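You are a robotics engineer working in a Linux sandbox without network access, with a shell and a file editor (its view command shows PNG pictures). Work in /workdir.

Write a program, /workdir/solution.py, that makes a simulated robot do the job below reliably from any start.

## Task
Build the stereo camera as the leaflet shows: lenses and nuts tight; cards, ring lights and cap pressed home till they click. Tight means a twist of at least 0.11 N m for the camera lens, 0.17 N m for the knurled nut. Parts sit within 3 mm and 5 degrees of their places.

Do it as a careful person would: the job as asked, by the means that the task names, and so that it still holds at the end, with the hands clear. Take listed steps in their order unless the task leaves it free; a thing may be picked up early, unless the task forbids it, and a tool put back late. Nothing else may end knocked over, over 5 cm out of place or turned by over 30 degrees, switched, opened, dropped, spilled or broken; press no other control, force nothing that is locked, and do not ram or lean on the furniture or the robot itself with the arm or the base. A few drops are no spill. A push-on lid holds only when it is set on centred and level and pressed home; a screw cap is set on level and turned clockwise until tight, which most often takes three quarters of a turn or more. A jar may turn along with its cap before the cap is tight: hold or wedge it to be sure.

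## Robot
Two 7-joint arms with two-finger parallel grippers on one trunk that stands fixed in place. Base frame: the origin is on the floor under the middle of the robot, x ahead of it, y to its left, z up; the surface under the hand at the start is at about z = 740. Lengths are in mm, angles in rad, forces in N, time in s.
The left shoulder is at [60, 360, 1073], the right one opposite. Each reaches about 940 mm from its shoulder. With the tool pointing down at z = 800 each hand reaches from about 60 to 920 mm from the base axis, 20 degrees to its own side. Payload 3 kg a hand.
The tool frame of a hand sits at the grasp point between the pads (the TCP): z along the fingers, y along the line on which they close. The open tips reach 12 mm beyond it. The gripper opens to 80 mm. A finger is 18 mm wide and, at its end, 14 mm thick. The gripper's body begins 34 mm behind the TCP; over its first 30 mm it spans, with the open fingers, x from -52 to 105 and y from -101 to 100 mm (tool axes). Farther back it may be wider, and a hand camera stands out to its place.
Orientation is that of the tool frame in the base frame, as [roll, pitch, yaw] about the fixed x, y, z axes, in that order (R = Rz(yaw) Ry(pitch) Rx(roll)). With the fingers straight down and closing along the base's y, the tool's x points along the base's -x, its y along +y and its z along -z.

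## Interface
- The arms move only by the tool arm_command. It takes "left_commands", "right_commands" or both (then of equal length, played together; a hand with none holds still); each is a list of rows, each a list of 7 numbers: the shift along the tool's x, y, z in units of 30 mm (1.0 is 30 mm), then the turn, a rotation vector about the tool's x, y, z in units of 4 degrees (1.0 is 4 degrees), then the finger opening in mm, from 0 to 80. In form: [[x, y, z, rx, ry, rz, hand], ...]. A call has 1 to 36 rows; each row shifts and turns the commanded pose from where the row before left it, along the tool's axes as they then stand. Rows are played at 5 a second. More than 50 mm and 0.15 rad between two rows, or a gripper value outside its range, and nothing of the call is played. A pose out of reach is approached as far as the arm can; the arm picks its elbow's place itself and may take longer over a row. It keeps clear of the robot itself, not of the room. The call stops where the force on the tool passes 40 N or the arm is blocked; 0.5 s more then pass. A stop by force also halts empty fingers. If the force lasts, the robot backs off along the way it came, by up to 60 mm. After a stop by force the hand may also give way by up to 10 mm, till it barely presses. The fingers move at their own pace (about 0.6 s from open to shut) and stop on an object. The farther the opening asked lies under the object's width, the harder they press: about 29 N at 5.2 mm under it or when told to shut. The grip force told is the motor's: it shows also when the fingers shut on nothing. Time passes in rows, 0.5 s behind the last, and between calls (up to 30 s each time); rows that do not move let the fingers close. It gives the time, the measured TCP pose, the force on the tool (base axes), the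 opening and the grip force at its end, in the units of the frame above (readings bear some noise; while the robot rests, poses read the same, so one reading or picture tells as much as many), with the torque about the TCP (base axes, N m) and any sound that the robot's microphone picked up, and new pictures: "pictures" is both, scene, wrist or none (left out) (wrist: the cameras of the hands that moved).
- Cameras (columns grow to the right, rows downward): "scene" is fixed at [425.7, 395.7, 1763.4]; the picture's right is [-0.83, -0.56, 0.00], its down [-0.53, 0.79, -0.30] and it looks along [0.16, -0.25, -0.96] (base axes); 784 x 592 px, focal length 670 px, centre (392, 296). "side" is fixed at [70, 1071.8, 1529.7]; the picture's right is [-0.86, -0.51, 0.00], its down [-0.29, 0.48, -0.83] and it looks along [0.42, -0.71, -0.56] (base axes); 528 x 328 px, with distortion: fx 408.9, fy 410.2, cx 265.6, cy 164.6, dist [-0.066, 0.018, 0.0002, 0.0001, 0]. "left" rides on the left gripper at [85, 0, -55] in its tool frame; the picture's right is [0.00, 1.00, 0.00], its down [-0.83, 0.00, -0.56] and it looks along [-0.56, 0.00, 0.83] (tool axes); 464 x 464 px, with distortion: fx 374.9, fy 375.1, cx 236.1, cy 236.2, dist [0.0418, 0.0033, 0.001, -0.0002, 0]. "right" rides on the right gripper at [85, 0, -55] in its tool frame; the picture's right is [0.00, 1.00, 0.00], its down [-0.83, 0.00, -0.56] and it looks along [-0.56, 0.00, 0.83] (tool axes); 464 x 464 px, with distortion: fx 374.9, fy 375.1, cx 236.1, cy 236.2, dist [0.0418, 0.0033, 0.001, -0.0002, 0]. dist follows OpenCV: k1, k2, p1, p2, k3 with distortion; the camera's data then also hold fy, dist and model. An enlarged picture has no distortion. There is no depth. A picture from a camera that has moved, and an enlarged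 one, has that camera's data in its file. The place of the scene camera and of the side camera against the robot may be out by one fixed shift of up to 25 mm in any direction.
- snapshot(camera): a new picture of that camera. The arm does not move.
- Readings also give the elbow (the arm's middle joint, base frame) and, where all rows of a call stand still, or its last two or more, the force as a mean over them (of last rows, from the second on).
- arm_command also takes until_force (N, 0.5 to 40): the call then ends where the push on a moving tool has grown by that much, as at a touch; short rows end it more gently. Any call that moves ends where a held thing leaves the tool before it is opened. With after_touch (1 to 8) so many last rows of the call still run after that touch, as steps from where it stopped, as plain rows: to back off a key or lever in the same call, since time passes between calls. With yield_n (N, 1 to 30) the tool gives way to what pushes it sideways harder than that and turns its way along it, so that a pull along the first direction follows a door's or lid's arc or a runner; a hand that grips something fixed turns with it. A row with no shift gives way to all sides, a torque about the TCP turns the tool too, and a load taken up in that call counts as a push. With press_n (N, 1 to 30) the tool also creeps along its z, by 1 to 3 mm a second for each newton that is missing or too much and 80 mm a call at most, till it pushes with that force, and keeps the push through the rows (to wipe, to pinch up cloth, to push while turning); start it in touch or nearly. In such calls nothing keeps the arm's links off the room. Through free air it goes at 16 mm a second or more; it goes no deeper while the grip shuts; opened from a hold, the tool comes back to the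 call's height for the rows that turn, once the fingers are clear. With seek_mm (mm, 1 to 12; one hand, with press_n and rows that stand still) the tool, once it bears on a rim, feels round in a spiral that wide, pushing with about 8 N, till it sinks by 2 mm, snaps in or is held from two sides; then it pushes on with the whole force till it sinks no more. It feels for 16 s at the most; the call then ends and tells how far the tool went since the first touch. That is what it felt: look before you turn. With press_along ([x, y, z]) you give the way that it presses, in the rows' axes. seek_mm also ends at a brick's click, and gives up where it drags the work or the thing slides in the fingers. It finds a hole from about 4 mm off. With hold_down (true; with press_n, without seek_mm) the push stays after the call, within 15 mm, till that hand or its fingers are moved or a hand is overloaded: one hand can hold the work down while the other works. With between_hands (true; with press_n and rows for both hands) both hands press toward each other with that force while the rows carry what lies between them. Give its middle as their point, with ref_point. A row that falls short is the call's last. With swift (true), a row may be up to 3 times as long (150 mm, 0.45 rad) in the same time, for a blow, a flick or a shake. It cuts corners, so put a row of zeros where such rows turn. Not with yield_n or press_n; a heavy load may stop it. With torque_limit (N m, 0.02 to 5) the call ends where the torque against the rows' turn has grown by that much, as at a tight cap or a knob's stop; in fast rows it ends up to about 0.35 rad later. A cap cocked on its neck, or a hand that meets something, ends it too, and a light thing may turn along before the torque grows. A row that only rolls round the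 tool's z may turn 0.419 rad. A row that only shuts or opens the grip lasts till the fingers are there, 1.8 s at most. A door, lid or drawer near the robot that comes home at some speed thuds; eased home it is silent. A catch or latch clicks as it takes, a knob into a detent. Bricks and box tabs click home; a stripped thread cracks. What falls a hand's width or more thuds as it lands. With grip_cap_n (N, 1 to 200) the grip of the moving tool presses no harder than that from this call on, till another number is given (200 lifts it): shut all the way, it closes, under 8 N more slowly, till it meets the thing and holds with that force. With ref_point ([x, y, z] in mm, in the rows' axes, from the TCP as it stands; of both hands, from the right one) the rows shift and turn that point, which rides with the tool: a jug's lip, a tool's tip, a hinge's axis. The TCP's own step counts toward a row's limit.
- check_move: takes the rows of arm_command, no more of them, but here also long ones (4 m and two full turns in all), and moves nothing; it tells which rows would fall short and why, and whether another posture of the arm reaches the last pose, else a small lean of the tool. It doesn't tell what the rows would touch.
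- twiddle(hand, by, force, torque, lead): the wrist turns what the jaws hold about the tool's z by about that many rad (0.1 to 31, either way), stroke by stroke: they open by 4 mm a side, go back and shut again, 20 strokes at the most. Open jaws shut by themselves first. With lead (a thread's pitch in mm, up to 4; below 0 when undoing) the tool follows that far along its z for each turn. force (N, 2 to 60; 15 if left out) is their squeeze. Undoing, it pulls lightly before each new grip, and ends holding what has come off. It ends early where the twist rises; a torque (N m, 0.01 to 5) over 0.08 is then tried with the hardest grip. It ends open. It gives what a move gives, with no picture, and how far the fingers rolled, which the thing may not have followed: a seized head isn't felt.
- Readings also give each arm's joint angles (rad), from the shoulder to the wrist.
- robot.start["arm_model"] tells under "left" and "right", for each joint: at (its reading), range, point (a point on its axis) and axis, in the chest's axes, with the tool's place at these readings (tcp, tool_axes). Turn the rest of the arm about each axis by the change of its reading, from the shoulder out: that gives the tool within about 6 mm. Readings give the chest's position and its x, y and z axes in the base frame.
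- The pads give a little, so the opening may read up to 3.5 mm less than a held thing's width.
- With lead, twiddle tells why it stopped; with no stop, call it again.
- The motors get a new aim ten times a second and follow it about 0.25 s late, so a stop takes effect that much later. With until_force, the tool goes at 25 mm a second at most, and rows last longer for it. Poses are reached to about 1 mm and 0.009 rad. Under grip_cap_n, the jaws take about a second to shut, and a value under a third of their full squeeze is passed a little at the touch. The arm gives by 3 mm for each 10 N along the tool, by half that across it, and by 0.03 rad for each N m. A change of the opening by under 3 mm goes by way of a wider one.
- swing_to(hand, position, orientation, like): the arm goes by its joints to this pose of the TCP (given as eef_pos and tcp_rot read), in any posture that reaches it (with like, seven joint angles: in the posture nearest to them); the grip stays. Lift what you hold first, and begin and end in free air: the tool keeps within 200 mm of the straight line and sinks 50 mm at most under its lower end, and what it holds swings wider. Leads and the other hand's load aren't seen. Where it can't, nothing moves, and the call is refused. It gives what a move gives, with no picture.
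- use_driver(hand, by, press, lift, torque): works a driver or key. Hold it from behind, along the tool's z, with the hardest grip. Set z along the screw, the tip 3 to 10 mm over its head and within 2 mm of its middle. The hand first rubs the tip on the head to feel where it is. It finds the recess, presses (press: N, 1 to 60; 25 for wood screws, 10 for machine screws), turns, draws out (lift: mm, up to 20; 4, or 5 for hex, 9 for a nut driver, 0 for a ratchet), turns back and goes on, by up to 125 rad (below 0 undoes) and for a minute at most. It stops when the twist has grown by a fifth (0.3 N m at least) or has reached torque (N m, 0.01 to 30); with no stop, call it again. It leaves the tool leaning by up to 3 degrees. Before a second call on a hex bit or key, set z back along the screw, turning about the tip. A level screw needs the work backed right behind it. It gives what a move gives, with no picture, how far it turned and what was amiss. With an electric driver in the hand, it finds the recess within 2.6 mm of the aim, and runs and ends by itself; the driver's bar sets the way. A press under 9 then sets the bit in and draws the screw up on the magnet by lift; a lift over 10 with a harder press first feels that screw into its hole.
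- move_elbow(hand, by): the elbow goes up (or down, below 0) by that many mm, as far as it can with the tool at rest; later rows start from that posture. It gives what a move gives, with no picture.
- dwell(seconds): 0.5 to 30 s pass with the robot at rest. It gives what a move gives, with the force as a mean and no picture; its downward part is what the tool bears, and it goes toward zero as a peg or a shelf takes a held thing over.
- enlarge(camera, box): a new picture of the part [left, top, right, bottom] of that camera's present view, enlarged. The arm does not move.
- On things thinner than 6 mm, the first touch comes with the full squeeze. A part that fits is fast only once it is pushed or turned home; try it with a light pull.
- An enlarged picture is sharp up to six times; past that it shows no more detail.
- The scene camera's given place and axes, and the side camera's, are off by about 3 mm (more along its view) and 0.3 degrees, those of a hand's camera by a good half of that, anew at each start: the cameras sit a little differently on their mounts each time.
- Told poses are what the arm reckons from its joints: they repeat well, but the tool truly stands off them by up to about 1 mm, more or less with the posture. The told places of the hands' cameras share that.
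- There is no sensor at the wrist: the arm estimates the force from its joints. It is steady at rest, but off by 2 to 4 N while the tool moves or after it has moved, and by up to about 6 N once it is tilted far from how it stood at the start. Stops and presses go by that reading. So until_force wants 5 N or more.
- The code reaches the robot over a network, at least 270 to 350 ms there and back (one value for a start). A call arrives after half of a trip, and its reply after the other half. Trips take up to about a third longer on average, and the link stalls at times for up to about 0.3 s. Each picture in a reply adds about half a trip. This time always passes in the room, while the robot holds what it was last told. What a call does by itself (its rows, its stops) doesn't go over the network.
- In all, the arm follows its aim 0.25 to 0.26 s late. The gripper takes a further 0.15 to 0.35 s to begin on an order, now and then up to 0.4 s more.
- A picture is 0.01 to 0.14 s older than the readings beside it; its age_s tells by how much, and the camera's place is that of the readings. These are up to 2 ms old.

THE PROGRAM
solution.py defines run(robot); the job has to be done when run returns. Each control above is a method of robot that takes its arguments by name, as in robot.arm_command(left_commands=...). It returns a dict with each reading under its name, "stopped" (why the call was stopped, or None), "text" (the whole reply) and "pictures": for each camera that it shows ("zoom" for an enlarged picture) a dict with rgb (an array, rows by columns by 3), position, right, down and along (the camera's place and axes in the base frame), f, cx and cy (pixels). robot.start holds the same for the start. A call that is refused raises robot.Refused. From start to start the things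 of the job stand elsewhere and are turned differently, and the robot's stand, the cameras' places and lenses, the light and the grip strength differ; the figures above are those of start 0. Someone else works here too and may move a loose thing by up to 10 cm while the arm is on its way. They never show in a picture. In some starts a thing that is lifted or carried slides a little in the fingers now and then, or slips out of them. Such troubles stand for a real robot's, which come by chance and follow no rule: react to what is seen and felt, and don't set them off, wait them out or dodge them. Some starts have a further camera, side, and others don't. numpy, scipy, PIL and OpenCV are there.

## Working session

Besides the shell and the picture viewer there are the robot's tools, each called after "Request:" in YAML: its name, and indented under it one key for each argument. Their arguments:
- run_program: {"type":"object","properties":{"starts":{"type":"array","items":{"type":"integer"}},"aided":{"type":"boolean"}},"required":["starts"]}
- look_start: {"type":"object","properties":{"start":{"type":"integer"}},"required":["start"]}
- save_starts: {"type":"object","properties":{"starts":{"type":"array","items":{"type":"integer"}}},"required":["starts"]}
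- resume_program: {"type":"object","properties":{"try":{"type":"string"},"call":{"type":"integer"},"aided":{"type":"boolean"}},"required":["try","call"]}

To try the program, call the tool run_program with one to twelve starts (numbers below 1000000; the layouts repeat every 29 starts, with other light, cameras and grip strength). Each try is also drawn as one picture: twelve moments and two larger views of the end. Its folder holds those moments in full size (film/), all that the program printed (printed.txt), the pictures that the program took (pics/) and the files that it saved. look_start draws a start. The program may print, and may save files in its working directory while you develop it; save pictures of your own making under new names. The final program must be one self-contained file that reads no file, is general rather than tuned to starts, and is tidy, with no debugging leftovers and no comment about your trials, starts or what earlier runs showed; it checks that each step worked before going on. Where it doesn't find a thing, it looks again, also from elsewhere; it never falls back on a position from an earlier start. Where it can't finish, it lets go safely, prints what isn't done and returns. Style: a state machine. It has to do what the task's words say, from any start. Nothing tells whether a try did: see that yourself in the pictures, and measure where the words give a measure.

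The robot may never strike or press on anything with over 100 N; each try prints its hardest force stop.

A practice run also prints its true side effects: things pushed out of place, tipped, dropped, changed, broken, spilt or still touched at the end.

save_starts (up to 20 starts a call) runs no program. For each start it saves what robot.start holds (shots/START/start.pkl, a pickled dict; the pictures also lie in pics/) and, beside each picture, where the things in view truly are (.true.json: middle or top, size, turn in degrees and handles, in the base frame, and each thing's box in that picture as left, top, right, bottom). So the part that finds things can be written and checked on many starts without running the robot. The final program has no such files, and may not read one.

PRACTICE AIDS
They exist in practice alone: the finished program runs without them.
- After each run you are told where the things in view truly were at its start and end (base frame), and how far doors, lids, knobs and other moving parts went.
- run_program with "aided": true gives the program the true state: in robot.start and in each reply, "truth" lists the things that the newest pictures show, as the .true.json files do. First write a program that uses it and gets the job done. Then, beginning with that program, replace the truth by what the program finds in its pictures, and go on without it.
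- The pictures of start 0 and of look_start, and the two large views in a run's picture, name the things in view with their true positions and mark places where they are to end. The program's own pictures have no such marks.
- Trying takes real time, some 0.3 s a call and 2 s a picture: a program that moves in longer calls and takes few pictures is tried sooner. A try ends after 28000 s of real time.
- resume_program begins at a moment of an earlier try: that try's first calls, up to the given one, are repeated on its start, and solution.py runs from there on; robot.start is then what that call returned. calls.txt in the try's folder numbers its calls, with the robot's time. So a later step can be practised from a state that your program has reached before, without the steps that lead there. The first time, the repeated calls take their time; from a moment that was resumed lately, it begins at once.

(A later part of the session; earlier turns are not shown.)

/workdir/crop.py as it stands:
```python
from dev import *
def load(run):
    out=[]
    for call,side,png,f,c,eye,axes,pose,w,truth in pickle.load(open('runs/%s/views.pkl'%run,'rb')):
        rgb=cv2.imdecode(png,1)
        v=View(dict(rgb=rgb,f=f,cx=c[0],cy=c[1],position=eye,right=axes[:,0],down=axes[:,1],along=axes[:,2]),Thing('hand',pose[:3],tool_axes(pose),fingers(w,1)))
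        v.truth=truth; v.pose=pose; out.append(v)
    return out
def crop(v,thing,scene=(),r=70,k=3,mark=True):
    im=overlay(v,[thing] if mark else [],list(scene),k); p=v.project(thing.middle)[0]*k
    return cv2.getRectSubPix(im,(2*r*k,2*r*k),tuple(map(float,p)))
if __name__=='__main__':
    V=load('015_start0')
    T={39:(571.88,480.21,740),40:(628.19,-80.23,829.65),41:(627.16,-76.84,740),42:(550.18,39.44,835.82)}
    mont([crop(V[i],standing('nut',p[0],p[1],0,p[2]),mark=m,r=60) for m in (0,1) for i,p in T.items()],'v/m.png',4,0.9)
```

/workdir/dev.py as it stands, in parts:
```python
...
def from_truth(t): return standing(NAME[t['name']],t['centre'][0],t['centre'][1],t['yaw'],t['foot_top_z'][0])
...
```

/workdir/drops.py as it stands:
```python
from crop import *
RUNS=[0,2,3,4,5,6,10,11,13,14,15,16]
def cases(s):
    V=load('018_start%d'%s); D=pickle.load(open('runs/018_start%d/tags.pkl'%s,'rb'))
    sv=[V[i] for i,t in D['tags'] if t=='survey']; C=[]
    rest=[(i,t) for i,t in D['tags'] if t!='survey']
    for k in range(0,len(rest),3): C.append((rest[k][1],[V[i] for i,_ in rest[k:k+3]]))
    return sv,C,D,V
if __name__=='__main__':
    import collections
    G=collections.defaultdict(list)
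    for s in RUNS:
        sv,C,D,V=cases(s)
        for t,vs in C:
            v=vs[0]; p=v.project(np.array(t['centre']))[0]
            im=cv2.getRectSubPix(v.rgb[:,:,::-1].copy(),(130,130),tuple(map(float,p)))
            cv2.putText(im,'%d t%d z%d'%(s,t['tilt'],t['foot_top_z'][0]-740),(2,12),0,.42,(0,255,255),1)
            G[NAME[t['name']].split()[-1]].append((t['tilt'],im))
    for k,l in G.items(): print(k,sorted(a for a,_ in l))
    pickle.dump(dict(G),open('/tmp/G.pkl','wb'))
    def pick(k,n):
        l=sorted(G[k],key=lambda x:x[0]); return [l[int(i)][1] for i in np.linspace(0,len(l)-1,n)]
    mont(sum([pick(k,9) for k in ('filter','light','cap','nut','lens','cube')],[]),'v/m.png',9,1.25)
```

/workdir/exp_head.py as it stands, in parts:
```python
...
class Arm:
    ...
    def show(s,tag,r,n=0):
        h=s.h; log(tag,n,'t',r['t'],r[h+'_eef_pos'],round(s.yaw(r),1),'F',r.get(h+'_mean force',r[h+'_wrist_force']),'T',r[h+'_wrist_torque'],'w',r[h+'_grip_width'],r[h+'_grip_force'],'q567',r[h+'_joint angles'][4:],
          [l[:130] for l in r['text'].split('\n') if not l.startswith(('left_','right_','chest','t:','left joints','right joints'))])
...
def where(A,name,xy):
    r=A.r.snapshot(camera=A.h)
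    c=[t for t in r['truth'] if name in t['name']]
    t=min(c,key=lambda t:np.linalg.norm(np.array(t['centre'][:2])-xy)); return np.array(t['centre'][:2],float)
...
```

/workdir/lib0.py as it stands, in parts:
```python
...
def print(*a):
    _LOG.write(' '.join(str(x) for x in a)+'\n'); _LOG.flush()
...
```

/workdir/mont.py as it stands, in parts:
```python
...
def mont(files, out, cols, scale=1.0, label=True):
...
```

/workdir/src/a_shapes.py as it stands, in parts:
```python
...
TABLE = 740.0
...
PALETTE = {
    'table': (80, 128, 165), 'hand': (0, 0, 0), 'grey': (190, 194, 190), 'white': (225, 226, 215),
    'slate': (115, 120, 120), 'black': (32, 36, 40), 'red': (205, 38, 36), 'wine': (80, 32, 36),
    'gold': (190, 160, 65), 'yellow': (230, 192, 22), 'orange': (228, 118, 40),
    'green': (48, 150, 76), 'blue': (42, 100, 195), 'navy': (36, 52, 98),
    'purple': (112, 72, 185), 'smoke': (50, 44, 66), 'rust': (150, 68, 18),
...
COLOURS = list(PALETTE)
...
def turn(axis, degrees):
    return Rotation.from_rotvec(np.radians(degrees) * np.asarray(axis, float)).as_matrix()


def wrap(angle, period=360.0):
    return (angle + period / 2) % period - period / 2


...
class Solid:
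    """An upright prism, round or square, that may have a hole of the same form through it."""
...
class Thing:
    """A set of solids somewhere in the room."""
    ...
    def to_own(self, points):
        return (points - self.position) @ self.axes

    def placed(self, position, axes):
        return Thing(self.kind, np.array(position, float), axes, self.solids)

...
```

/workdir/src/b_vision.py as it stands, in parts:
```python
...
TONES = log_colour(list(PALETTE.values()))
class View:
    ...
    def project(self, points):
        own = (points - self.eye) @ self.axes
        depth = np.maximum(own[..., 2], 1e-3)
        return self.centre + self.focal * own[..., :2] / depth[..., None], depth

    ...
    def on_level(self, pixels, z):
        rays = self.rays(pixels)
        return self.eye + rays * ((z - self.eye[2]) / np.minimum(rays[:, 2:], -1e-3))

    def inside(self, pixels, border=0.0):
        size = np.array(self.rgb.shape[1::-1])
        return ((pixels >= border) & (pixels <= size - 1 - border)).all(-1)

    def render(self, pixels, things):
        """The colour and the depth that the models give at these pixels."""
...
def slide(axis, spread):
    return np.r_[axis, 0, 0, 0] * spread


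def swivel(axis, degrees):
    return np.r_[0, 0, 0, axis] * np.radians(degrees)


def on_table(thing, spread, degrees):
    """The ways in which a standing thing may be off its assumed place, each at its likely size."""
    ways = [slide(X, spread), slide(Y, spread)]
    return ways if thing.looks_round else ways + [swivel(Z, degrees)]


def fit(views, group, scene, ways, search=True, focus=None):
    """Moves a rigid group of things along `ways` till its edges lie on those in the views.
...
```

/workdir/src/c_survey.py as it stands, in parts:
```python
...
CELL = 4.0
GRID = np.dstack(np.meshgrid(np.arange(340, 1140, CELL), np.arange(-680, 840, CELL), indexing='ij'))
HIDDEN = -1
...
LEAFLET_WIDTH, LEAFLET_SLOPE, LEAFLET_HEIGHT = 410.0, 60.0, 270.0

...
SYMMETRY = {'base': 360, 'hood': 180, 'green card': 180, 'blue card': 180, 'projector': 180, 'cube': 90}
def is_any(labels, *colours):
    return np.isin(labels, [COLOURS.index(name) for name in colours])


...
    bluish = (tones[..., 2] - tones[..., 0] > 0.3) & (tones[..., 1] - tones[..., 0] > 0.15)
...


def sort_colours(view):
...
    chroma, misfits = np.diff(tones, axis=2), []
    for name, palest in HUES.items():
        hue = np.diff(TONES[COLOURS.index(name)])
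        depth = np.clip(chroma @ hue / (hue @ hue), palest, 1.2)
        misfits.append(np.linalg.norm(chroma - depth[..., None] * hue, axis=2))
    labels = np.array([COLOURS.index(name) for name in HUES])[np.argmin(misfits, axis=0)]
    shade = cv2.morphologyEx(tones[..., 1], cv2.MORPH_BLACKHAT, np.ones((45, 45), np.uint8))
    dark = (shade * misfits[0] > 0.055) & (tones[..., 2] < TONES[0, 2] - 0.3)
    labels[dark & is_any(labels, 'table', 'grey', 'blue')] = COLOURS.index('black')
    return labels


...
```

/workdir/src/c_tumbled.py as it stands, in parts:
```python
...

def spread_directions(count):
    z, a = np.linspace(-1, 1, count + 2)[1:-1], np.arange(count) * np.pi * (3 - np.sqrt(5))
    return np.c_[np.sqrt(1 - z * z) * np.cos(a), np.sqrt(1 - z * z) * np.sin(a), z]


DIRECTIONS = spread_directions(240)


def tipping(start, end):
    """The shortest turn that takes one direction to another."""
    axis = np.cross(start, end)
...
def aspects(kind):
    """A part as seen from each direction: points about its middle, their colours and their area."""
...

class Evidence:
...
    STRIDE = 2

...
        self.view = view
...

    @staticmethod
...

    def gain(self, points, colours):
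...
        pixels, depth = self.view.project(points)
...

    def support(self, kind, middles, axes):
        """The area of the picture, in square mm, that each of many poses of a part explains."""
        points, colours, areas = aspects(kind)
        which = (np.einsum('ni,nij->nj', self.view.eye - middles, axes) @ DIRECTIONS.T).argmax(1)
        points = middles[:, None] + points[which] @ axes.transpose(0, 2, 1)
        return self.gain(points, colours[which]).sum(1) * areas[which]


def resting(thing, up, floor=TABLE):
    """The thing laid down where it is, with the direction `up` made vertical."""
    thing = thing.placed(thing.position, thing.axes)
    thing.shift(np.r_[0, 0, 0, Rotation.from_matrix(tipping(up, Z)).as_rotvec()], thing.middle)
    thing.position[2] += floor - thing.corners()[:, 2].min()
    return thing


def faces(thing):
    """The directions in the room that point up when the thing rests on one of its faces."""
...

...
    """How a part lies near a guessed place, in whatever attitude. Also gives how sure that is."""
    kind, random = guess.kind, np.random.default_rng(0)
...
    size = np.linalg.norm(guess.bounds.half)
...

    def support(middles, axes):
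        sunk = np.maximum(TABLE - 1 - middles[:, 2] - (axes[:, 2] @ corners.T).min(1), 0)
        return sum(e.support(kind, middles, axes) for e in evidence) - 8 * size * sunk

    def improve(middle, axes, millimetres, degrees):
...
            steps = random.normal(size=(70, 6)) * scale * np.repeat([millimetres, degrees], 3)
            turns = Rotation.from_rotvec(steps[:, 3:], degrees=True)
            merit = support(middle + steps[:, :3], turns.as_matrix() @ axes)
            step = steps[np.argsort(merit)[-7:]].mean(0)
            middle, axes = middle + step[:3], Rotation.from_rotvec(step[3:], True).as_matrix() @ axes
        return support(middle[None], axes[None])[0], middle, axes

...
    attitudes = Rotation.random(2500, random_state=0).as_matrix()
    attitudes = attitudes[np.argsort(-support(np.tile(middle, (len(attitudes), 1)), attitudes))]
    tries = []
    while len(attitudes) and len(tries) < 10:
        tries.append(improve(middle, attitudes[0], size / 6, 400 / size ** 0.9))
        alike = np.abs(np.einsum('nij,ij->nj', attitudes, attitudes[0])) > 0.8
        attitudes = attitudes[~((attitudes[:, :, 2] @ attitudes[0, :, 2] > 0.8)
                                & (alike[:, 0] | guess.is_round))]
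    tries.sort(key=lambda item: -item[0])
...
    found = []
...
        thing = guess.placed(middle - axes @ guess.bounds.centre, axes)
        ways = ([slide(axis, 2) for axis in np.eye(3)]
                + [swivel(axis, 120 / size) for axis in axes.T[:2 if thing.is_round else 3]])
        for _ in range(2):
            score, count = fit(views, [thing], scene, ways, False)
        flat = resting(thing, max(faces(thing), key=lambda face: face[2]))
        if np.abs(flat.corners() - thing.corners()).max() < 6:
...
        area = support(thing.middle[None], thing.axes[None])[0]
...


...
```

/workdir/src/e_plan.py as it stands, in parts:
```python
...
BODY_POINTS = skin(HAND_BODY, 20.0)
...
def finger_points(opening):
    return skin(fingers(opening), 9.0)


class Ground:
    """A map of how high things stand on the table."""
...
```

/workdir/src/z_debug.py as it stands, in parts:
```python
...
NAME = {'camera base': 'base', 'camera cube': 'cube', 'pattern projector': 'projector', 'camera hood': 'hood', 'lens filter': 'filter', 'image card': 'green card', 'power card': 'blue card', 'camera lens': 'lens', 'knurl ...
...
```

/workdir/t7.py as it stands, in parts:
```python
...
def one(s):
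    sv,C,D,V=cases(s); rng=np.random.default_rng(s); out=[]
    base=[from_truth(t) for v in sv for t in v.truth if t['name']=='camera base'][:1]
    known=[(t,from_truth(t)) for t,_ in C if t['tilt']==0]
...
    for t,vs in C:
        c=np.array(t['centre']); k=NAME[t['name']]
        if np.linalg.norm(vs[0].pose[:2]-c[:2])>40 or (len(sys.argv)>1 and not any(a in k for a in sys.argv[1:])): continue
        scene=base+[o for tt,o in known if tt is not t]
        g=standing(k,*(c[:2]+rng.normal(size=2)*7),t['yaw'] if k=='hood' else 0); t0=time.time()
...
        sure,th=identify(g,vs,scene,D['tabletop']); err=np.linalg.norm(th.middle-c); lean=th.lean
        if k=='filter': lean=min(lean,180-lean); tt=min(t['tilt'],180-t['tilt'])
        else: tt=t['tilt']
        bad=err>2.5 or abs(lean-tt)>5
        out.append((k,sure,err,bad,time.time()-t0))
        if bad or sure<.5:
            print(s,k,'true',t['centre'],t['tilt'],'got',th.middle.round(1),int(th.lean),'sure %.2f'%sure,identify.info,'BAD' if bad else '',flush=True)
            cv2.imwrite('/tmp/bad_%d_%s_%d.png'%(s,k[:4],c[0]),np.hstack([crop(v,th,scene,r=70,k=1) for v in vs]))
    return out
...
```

```bash
cd /workdir; python - <<'E'
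s=open('src/c_tumbled.py').read()
a=s.index("# The labels that a model's"); b=s.index("def spread_directions")
s=s[:a]+s[b:]
a=s.index("class Evidence:"); b=s.index("    def support(self, kind")
s=s[:a]+'''class Evidence:
    """What a view shows, set against what the known things would make it show."""
    STRIDE = 2

    def __init__(self, view, scene, tabletop):
        self.view = view
        tones = balanced(view.tones)[::self.STRIDE, ::self.STRIDE]
        rows, columns = np.indices(tones.shape[:2])
        pixels = np.c_[columns.ravel(), rows.ravel()] * self.STRIDE
        colour, depth = view.render(pixels, scene)
        cells = np.rint((view.on_level(pixels, TABLE)[:, :2] - GRID[0, 0]) / CELL).astype(int)
        on_top = np.pad(tabletop, 1)[tuple((cells + 1).clip(0, np.array(tabletop.shape) + 1).T)]
        known = np.where(colour == 0, on_top, ~is_any(colour, 'hand')).reshape(rows.shape)
        unlike = np.array([self.unlike(tones, tone) for tone in TONES])
        self.gains = (unlike[colour.reshape(rows.shape), rows, columns] - unlike) * known
        self.depth = depth.reshape(rows.shape)

    @staticmethod
    def unlike(tones, tone):
        """From 0 to 1, how unlikely each pixel is to show this colour in some light or shade."""
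        chroma, hue = np.diff(tones, axis=2) - CAST, np.diff(tone)
        depth = np.clip(chroma @ hue / (hue @ hue + 1e-9), 0.6, 1.0)
        light = np.maximum(np.abs(tones.mean(2) - tone.mean() + 0.2) - 0.4, 0)
        misfit = np.linalg.norm(chroma - depth[..., None] * hue, axis=2) + 0.4 * light
        return np.clip(misfit / (0.2 + 0.2 * np.linalg.norm(hue)), 0, 1)

    def gain(self, points, colours):
        """For each point, how much better its colour explains the picture than the known things."""
        pixels, depth = self.view.project(points)
        cells = np.rint(pixels / self.STRIDE).astype(int).clip(0, np.array(self.depth.shape[::-1]) - 1)
        rows, columns = cells[..., 1], cells[..., 0]
        shows = self.view.inside(pixels) & (depth < self.depth[rows, columns] + 3)
        return shows * self.gains[colours, rows, columns]

'''+s[b:]
a=s.index("def identify(")
s=s[:a]+'''def identify(guess, views, scene, tabletop):
    """How a part lies near a guessed place, in whatever attitude. Also gives how sure that is."""
    kind, random = guess.kind, np.random.default_rng(0)
    evidence = [Evidence(view, scene, tabletop) for view in views]
    size = np.linalg.norm(guess.bounds.half)
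    corners = guess.to_own(guess.corners()) - guess.bounds.centre

    def support(middles, axes):
        sunk = np.maximum(TABLE - 1 - middles[:, 2] - (axes[:, 2] @ corners.T).min(1), 0)
        return sum(e.support(kind, middles, axes) for e in evidence) - 8 * size * sunk

    def improve(middle, axes, millimetres, degrees):
        for scale in 0.8 ** np.arange(11):
            steps = random.normal(size=(70, 6)) * scale * np.repeat([millimetres, degrees], 3)
            turns = Rotation.from_rotvec(steps[:, 3:], degrees=True)
            merit = support(middle + steps[:, :3], turns.as_matrix() @ axes)
            step = steps[np.argsort(merit)[-7:]].mean(0)
            middle, axes = middle + step[:3], Rotation.from_rotvec(step[3:], True).as_matrix() @ axes
        return support(middle[None], axes[None])[0], middle, axes

    middle = centre_of(guess, evidence, Ground(scene))
    attitudes = Rotation.random(2500, random_state=0).as_matrix()
    attitudes = attitudes[np.argsort(-support(np.tile(middle, (len(attitudes), 1)), attitudes))]
    tries = []
    while len(attitudes) and len(tries) < 10:
        tries.append(improve(middle, attitudes[0], size / 6, 400 / size ** 0.9))
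        alike = np.abs(np.einsum('nij,ij->nj', attitudes, attitudes[0])) > 0.8
        attitudes = attitudes[~((attitudes[:, :, 2] @ attitudes[0, :, 2] > 0.8)
                                & (alike[:, 0] | guess.is_round))]
    tries.sort(key=lambda item: -item[0])
    most, middle, axes = tries[0]
    found = []
    for _, middle, axes in tries[:3] + [improve(middle, axes @ turn(Y, 180), size / 12, 4)]:
        thing = guess.placed(middle - axes @ guess.bounds.centre, axes)
        ways = ([slide(axis, 2) for axis in np.eye(3)]
                + [swivel(axis, 120 / size) for axis in axes.T[:2 if thing.is_round else 3]])
        for _ in range(2):
            score, count = fit(views, [thing], scene, ways, False)
        flat = resting(thing, max(faces(thing), key=lambda face: face[2]))
        if np.abs(flat.corners() - thing.corners()).max() < 6:
            flat_score, flat_count = fit(views, [flat], scene, on_table(flat, 2, 120 / size), False)
            if flat_score > score - 0.05:
                score, count, thing = flat_score + 0.05, flat_count, flat
        area = support(thing.middle[None], thing.axes[None])[0]
        found.append(((score - 0.3) * count * np.clip(area / max(most, 1), 0, 1), score, area, thing))
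    _, score, area, thing = max(found, key=lambda item: item[0])
    identify.info = [(int(m), round(float(s), 2), int(a), int(t.lean)) for m, s, a, t in found]
    return score * np.clip(area / (20 * len(views) * aspects(kind)[2].min()), 0, 1), thing


def centre_of(guess, evidence, ground):
    """The place near a guess, on the table or on some thing, that most shows a part's colours."""
    half = guess.bounds.half
    ticks = np.arange(-48, 49, 4)
    middles = np.array(list(product(ticks, ticks, np.arange(half.min(), min(half.max(), 45) + 12, 5))))
    middles[:, :2] += guess.middle[:2]
    middles = np.vstack([middles + Z * TABLE, middles + np.outer(ground.heights[ground.cells(middles)], Z)])
    ball = DIRECTIONS[::4] * np.sort(half)[1] * np.linspace(0.3, 1, 60)[np.arange(60) * 7 % 60, None]
    colours = np.unique(aspects(guess.kind)[1])
    merit = sum(np.max([e.gain(middles[:, None] + ball, c) for c in colours], axis=0).mean(1)
                for e in evidence)
    return middles[(merit - np.linalg.norm((middles - guess.middle)[:, :2], axis=1) / 150).argmax()]
'''
open('src/c_tumbled.py','w').write(s)
def sub(f,a,b):
    s=open(f).read(); assert s.count(a)==1,(f,a,s.count(a)); open(f,'w').write(s.replace(a,b))
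sub('src/c_survey.py','''def sort_colours(view):
    """Labels each pixel with a colour, taking the table's blue as the measure of the light."""
    tones = view.tones
    bluish = (tones[..., 2] - tones[..., 0] > 0.3) & (tones[..., 1] - tones[..., 0] > 0.15)
    if bluish.mean() > 0.05:
        tones = tones - np.median(tones[bluish], axis=0) + TONES[0]
''','''def balanced(tones):
    """A picture's tones, with the table's blue taken as the measure of the light."""
    bluish = (tones[..., 2] - tones[..., 0] > 0.3) & (tones[..., 1] - tones[..., 0] > 0.15)
    return tones - np.median(tones[bluish], axis=0) + TONES[0] if bluish.mean() > 0.05 else tones


def sort_colours(view):
    """Labels each pixel with a colour."""
    tones = balanced(view.tones)
''')
sub('src/c_survey.py',"HIDDEN = -1\n","HIDDEN = -1\nCAST = np.array([0.12, 0.05])   # the hue that grey things have once a picture is balanced\n")
sub('t7.py',"sure,th=identify(g,vs,scene)","vs=sorted(sv,key=lambda v:np.linalg.norm(v.project(c)[0]-v.centre))[:3] if k=='hood' else vs\n        sure,th=identify(g,vs,scene,D['tabletop'])")
sub('t7.py',"known=[(t,from_truth(t)) for t,_ in C if t['tilt']==0]","known=[(t,from_truth(t)) for t,_ in C if t['tilt']==0]\n    base+=[Thing(k,p,a,[Solid('slate' if k=='holder' else 'white',False,c,h,np.zeros(2)) for c,h in so]) for k,(p,a,so) in D['fixtures'].items()]")
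E
export OMP_NUM_THREADS=1 OPENBLAS_NUM_THREADS=1; time python t7.py
```

```text
0 cube true [626.0, 533.0, 759.0] 0 got [629.4 533.  754.8] 90 sure 0.45 [(59, 0.45, 1513, 90), (58, 0.45, 1490, 90), (12, 0.33, 1315, 87), (19, 0.34, 1202, 90)] BAD
2 lens true [532.0, 337.0, 755.0] 90 got [531.8 337.9 754.7] 90 sure 0.42 [(265, 0.83, 149, 90), (124, 0.82, 68, 89), (0, 0.27, -431, 164), (0, 0.4, -258, 90)] 
3 cube true [731.0, 670.0, 759.0] 0 got [733.3 669.3 756.3] 89 sure 0.42 [(53, 0.42, 1511, 89), (47, 0.42, 1487, 92), (44, 0.41, 1507, 92), (-12, 0.27, 1073, 89)] BAD
4 lens true [568.0, -63.0, 755.0] 0 got [567.7 -62.4 755.6] 0 sure 0.00 [(0, 0.84, -48, 0), (0, 0.84, -111, 0), (0, 0.84, -29, 0), (0, 0.37, -765, 179)] 
10 projector true [843.0, 612.0, 771.0] 0 got [842.8 610.5 763.8] 71 sure 0.00 [(-11, 0.17, 304, 111), (-28, 0.11, 493, 120), (-51, 0.11, 813, 120), (0, 0.11, -13, 71)] BAD
6 cap true [847.0, -229.0, 752.0] 0 got [ 846.2 -229.5  752.4] 7 sure 0.68 [(57, 0.68, 1275, 7), (52, 0.62, 1260, 3), (12, 0.38, 1182, 38), (1, 0.31, 1164, 169)] BAD
11 cube true [621.0, 236.0, 759.0] 0 got [623.6 237.6 755.5] 85 sure 0.41 [(42, 0.41, 1508, 85), (47, 0.41, 1682, 85), (40, 0.41, 1438, 85), (-24, 0.23, 907, 89)] BAD
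10 lens true [688.0, -240.0, 755.0] 90 got [ 688.6 -239.7  754.8] 90 sure 0.29 [(254, 0.77, 111, 90), (54, 0.76, 19, 90), (0, 0.76, -28, 90), (0, 0.41, -451, 90)] 
10 lens true [481.0, -627.0, 755.0] 90 got [ 471.8 -639.2  761.5] 97 sure 0.00 [(0, 0.12, 0, 97), (0, 0.15, -2, 90), (0, 0.18, -3, 90), (0, 0.1, -6, 84)] BAD
14 cube true [520.0, 423.0, 759.0] 0 got [519.8 417.9 755.7] 94 sure 0.33 [(19, 0.33, 2017, 94), (17, 0.33, 2033, 95), (-26, 0.25, 1774, 75), (-13, 0.27, 1791, 74)] BAD
13 projector true [714.0, 124.0, 771.0] 0 got [712.6 130.4 762.9] 126 sure 0.23 [(-20, 0.21, 597, 97), (-20, 0.2, 513, 115), (-15, 0.23, 574, 126), (-32, 0.13, 428, 88)] BAD
13 lens true [600.0, -176.0, 755.0] 0 got [ 549.5 -215.3  762. ] 70 sure 0.00 [(-40, 0.16, 106, 110), (-22, 0.14, 59, 143), (-27, 0.16, 72, 131), (0, 0.12, -147, 70)] BAD
16 cube true [692.0, 587.0, 759.0] 0 got [695.4 588.6 756.1] 87 sure 0.46 [(40, 0.37, 1428, 90), (62, 0.46, 1403, 87), (33, 0.36, 1382, 86), (32, 0.37, 1266, 86)] BAD
16 projector true [622.0, 412.0, 771.0] 0 got [621.9 421.8 756.9] 90 sure 0.15 [(-54, 0.13, 1396, 107), (-78, 0.13, 1696, 90), (-65, 0.15, 1716, 90), (-40, 0.15, 1176, 90)] BAD
blue card   n  7 bad 0 sure min 0.69 med 0.85 err med 1.1 max 2.4 t 2.6
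cap         n 10 bad 1 sure min 0.68 med 0.96 err med 0.9 max 1.4 t 1.7
cube        n 19 bad 5 sure min 0.33 med 0.79 err med 1.2 max 6.1 t 2.0
filter      n 23 bad 0 sure min 0.76 med 0.93 err med 0.8 max 2.0 t 1.8
green card  n  9 bad 0 sure min 0.74 med 0.83 err med 0.8 max 1.6 t 2.7
hood        n  7 bad 0 sure min 0.76 med 0.84 err med 1.0 max 2.3 t 4.3
lens        n 17 bad 2 sure min 0.00 med 0.70 err med 0.9 max 64.4 t 2.0
nut         n 18 bad 0 sure min 0.60 med 0.79 err med 1.1 max 1.7 t 1.7
projector   n 10 bad 3 sure min 0.00 med 0.78 err med 1.5 max 17.1 t 2.2
ring light  n 23 bad 0 sure min 0.73 med 0.94 err med 0.9 max 1.7 t 2.3
real	2m40.851s
user	5m3.636s
sys	0m6.028s
```

```bash
cd /workdir; cat > t9.py <<'E'
from t7 import *
rows=[]
for s,kind,x,cols in ((4,'lens',568,('black','navy','table')),(13,'projector',714,('black','gold','table')),(3,'cube',731,('grey','red','table')),(13,'lens',600,('black','navy','table')),(10,'lens',481,('black','navy','table'))):
    sv,C,D,V=cases(s)
    for t,vs in C:
        if NAME[t['name']]==kind and t['centre'][0]==x:
            v=vs[0]; p=v.project(np.array(t['centre']))[0]; tones=balanced(v.tones)
            cut=lambda im:cv2.getRectSubPix(im,(160,160),tuple(map(float,p)))
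            rows+=[cut(v.rgb[:,:,::-1].copy())]+[cut(cv2.cvtColor((255*(1-Evidence.unlike(tones,TONES[COLOURS.index(c)]))).astype(np.uint8),cv2.COLOR_GRAY2BGR)) for c in cols]
            th=from_truth(t); px=np.argwhere(np.ones((464,464)))[:,::-1]; col=v.render(px,[th])[0].reshape(464,464)
            rows.append(cut(np.array(list(PALETTE.values()),np.uint8)[col][:,:,::-1].copy()))
            for c in cols[:2]:
                m=col==COLOURS.index(c)
                if m.any(): print(s,kind,c,np.median(np.diff(tones[m],axis=1),0).round(2),np.median(tones[m].mean(1)).round(2))
mont(rows,'v/m.png',5,1.2)
E
python t9.py
```

```text
4 lens black [0.28 0.13] 4.3
4 lens navy [0.38 0.36] 4.42
13 projector black [0.19 0.06] 4.1
13 projector gold [ 0.05 -0.31] 4.65
3 cube grey [0.15 0.02] 5.03
3 cube red [-0.88  0.05] 4.35
13 lens black [0.27 0.12] 4.31
13 lens navy [0.4  0.38] 4.33
10 lens black [0.29 0.1 ] 4.11
10 lens navy [0.25 0.07] 4.17
```

View /workdir/v/m.png

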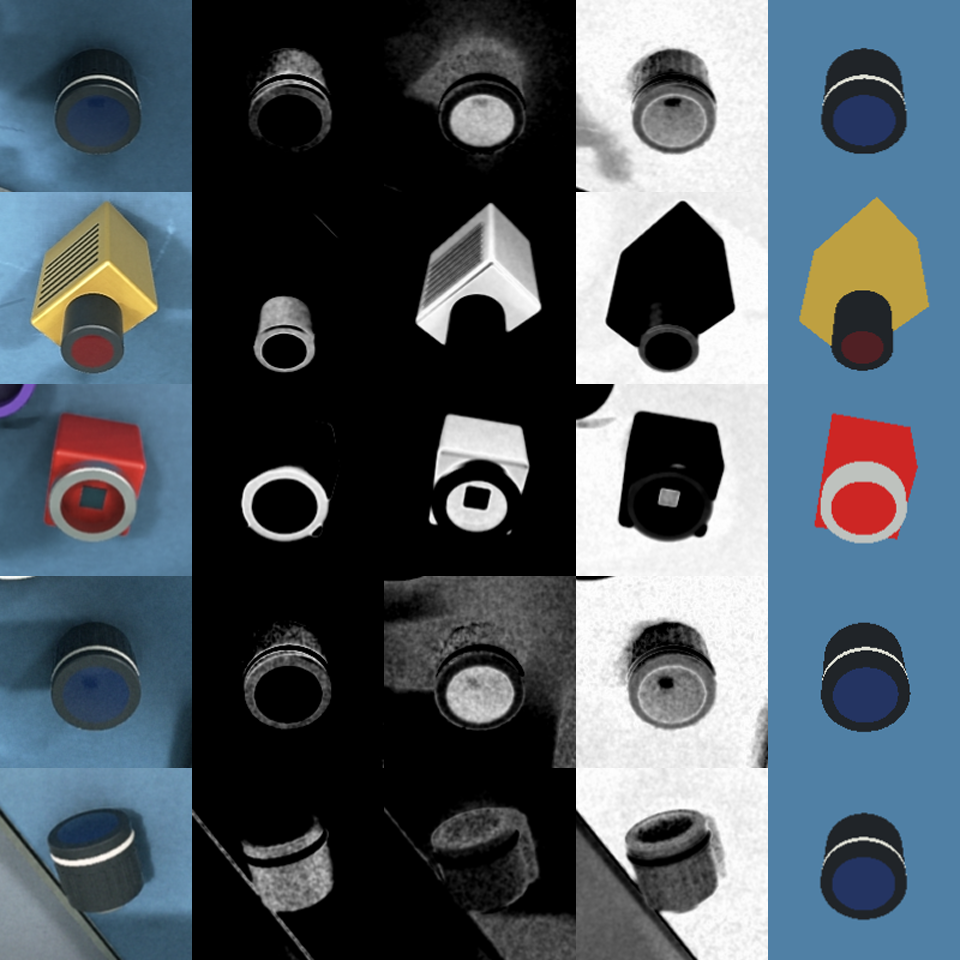

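```bash
cd /workdir; cat > ed.py <<'E'
def sub(f,a,b):
    f=f if '/' in f or f.endswith('.py') or f.endswith('.sh') else [p for p in __import__('glob').glob('/workdir/src/*.py') if f in p][0]
    s=open(f).read(); assert s.count(a)==1,(f,a,s.count(a)); open(f,'w').write(s.replace(a,b))
def between(f,a,b,new):
    f=[p for p in __import__('glob').glob('/workdir/src/*.py') if f in p][0]
    s=open(f).read(); i=s.index(a); j=s.index(b,i) if b else len(s); open(f,'w').write(s[:i]+new+s[j:])
E
python - <<'E'
from ed import *
sub('tumbled',"""        light = np.maximum(np.abs(tones.mean(2) - tone.mean() + 0.2) - 0.4, 0)
        misfit = np.linalg.norm(chroma - depth[..., None] * hue, axis=2) + 0.4 * light
        return np.clip(misfit / (0.2 + 0.2 * np.linalg.norm(hue)), 0, 1)
""","""        light = np.maximum(np.abs(tones.mean(2) - tone.mean() + 0.05) - 0.55, 0)
        misfit = np.linalg.norm(chroma - depth[..., None] * hue, axis=2) + 0.4 * light
        leeway = 0.15 if (tone == TONES[0]).all() else 0.25 + 0.15 * np.linalg.norm(hue)
        return np.clip(misfit / leeway, 0, 1)
""")
between('tumbled',"    middle = centre_of(","    tries.sort(",'''    attitudes = np.concatenate([RESTS, ANY_ATTITUDES])
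    middles = centre_of(guess, evidence, Ground(scene)) + random.normal(size=(len(attitudes), 3)) * 2.5
    middles[:len(RESTS):2, 2] = TABLE - (RESTS[::2, 2] @ corners.T).min(1)
    merit, tries = support(middles, attitudes), []
    period = SYMMETRY.get(kind, 1)
    for _ in range(10):
        best = merit.argmax()
        tries.append(improve(middles[best], attitudes[best], size / 6, 400 / size ** 0.9))
        change = attitudes[best].T @ attitudes
        twist = wrap(np.degrees(np.arctan2(change[:, 1, 0], change[:, 0, 0])), period)
        merit[(change[:, 2, 2] > 0.8) & (np.abs(twist) < 30)] = -np.inf
''')
sub('tumbled',"DIRECTIONS = spread_directions(240)\n","""DIRECTIONS = spread_directions(240)
ANY_ATTITUDES = Rotation.random(2500, random_state=0).as_matrix()
RESTS = np.array([turn(Z, yaw) @ face for face in Rotation.create_group('O').as_matrix()
                  for yaw in np.arange(0, 90, 1.2)])
""")
E
export OMP_NUM_THREADS=1 OPENBLAS_NUM_THREADS=1; time python t7.py
```

```text
0 hood true [793.0, 308.0, 782.0] 0 got [792.1 308.9 784.3] 0 sure 0.82 [(528, 0.82, 37098, 0), (-139, 0.17, 23489, 174), (-19, 0.26, 21275, 90), (-138, 0.17, 23481, 174)] BAD
6 cap true [847.0, -229.0, 752.0] 0 got [ 846.2 -229.5  752.4] 6 sure 0.66 [(2, 0.31, 1385, 169), (-1, 0.3, 1390, 168), (2, 0.31, 1379, 169), (57, 0.66, 1353, 6)] BAD
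14 cube true [520.0, 423.0, 759.0] 0 got [511.8 375.1 754.8] 90 sure 0.70 [(238, 0.7, 3315, 90), (235, 0.7, 3264, 90), (235, 0.7, 3264, 90), (61, 0.42, 2839, 90)] BAD
blue card   n  7 bad 0 sure min 0.69 med 0.85 err med 1.1 max 2.4 t 2.7
cap         n 10 bad 1 sure min 0.66 med 0.97 err med 0.9 max 1.4 t 1.8
cube        n 19 bad 1 sure min 0.70 med 0.83 err med 1.1 max 48.8 t 2.1
filter      n 23 bad 0 sure min 0.75 med 0.92 err med 0.8 max 2.0 t 1.9
green card  n  9 bad 0 sure min 0.74 med 0.83 err med 0.8 max 1.6 t 2.7
hood        n  7 bad 1 sure min 0.76 med 0.84 err med 1.1 max 2.6 t 4.4
lens        n 17 bad 0 sure min 0.64 med 0.83 err med 0.9 max 1.6 t 2.0
nut         n 18 bad 0 sure min 0.60 med 0.78 err med 1.1 max 1.6 t 1.8
projector   n 10 bad 0 sure min 0.73 med 0.85 err med 1.1 max 1.8 t 2.2
ring light  n 23 bad 0 sure min 0.73 med 0.95 err med 0.9 max 1.7 t 2.3
real	2m41.670s
user	5m6.505s
sys	0m7.410s
```

```bash
cd /workdir
python - <<'E'
import pickle,numpy as np
s=pickle.load(open('shots/0/start.pkl','rb'))
m=s['arm_model']['left']
for k,v in m.items():
    if k=='joints':
        for j in v: print(j)
    else: print(k,v)
print([j['range'] for j in s['arm_model']['right']['joints']])
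E
cat t5.py; python -c "
from dev import *
print(len(BODY_POINTS),len(finger_points(40)))"
```

```text
at [0.02775, -0.307, 0.01379, 2.47645, 0.00454, 0.97162, 0.0377]
range [[-2.86234, 2.86234], [-1.72788, 1.72788], [-2.86234, 2.86234], [0.10472, 3.03687], [-2.86234, 2.86234], [-0.57596, 3.12414], [-3.64774, 2.07694]]
point [[60.0, 360.0, 0.0], [60.0, 360.0, 0.0], [-35.4, 362.6, 301.2], [43.1, 359.3, 326.2], [406.6, 345.1, 177.9], [406.6, 345.1, 177.9], [494.5, 341.8, 70.9]]
axis [[0.0, 0.0, -1.0], [0.0277, 0.9996, 0.0], [0.302, -0.0084, -0.9533], [0.0408, 0.9992, 0.0042], [-0.8255, 0.0314, 0.5636], [0.0383, 0.9993, 0.0004], [-0.0004, -0.0004, 1.0]]
slides [False, False, False, False, False, False, False]
tcp [494.6, 341.8, -29.1]
tool_axes [[-1.0, 0.0005, -0.0004], [0.0005, 1.0, 0.0004], [0.0004, 0.0004, -1.0]]
from dev import *
import json
class Fake:
    def __init__(s,st): s.start=st
def layout(s):
    T={}
    for f in glob.glob(f'/workdir/shots/{s}/pics/*.true.json'):
        for t in json.load(open(f))['things']: T[(t['name'],tuple(t['centre']))]=t
    return [from_truth(t) for t in T.values()]
LEAF={1:((932,224),16),2:((919,268),-1),3:((927,118),6),4:((985,66),-4),6:((923,102),-4),8:((898,-149),-15),11:((1015,-6),-6)}
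def simulate(s,things=None,verbose=True):
    st=pickle.load(open(f'/workdir/shots/0/start.pkl','rb')); arms=[Arm(Fake(st),h) for h in ('left','right')]
    T=things or layout(s); base=[t for t in T if t.kind=='base'][0]; loose=[t for t in T if t is not base]
    fixed=[standing('holder',*np.mean([t.position[:2] for t in T if 'card' in t.kind],0),90)]
    hood=[t for t in T if t.kind=='hood'][0]
    fixed.append(leaflet_board(*LEAF.get(s,((max(915,hood.position[0]+85,*[t.position[0]+75 for t in T if abs(t.position[1]-hood.position[1])<230]),hood.position[1]),0)),420))
    top=(GRID[...,0]>base.position[0]*0+min(t.position[0] for t in T)-30)&(GRID[...,1]>-520)&(GRID[...,1]<760)
    mounted=[]; out=[]; t0=time.time(); ok=True
    for step in STEPS:
        for k in range(4):
            P=Planner(arms,loose,[base]+mounted+fixed,top,[])
            m=P.next_move(base,nominal_seat(base,step),not mounted)
            if m is None: out.append('FAIL '+step[0]); ok=False; break
            tag=m.arm.side[0].upper()+':'+m.part.kind[:4]+('' if m.is_step else '>(%d,%d,%d)'%(*m.target.position[:2],m.target.yaw))+(' t%d'%m.pick[4] if m.pick[4] else '')+(' KNOB' if m.grip is not GRIPS[m.part.kind][0] else '')+(' c%.0f'%m.cost if m.cost>(9 if m.is_step else 20) else '')
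            out.append(tag) if not m.is_step or m.cost>9 else None
            if m.part is base: base=m.target; continue
            loose.remove(m.part)
            if m.is_step: mounted.append(m.target); break
            loose.append(m.target)
        if m is None or not m.is_step: ok=False; break
    if verbose or not ok: print(s,'%.0fs'%(time.time()-t0),'; '.join(out),flush=True)
    return ok
if __name__=='__main__':
    for s in map(int,sys.argv[1:]): simulate(s)
484 224Traceback (most recent call last):
  File "<stdin>", line 8, in <module>
KeyError: 'joints'
```

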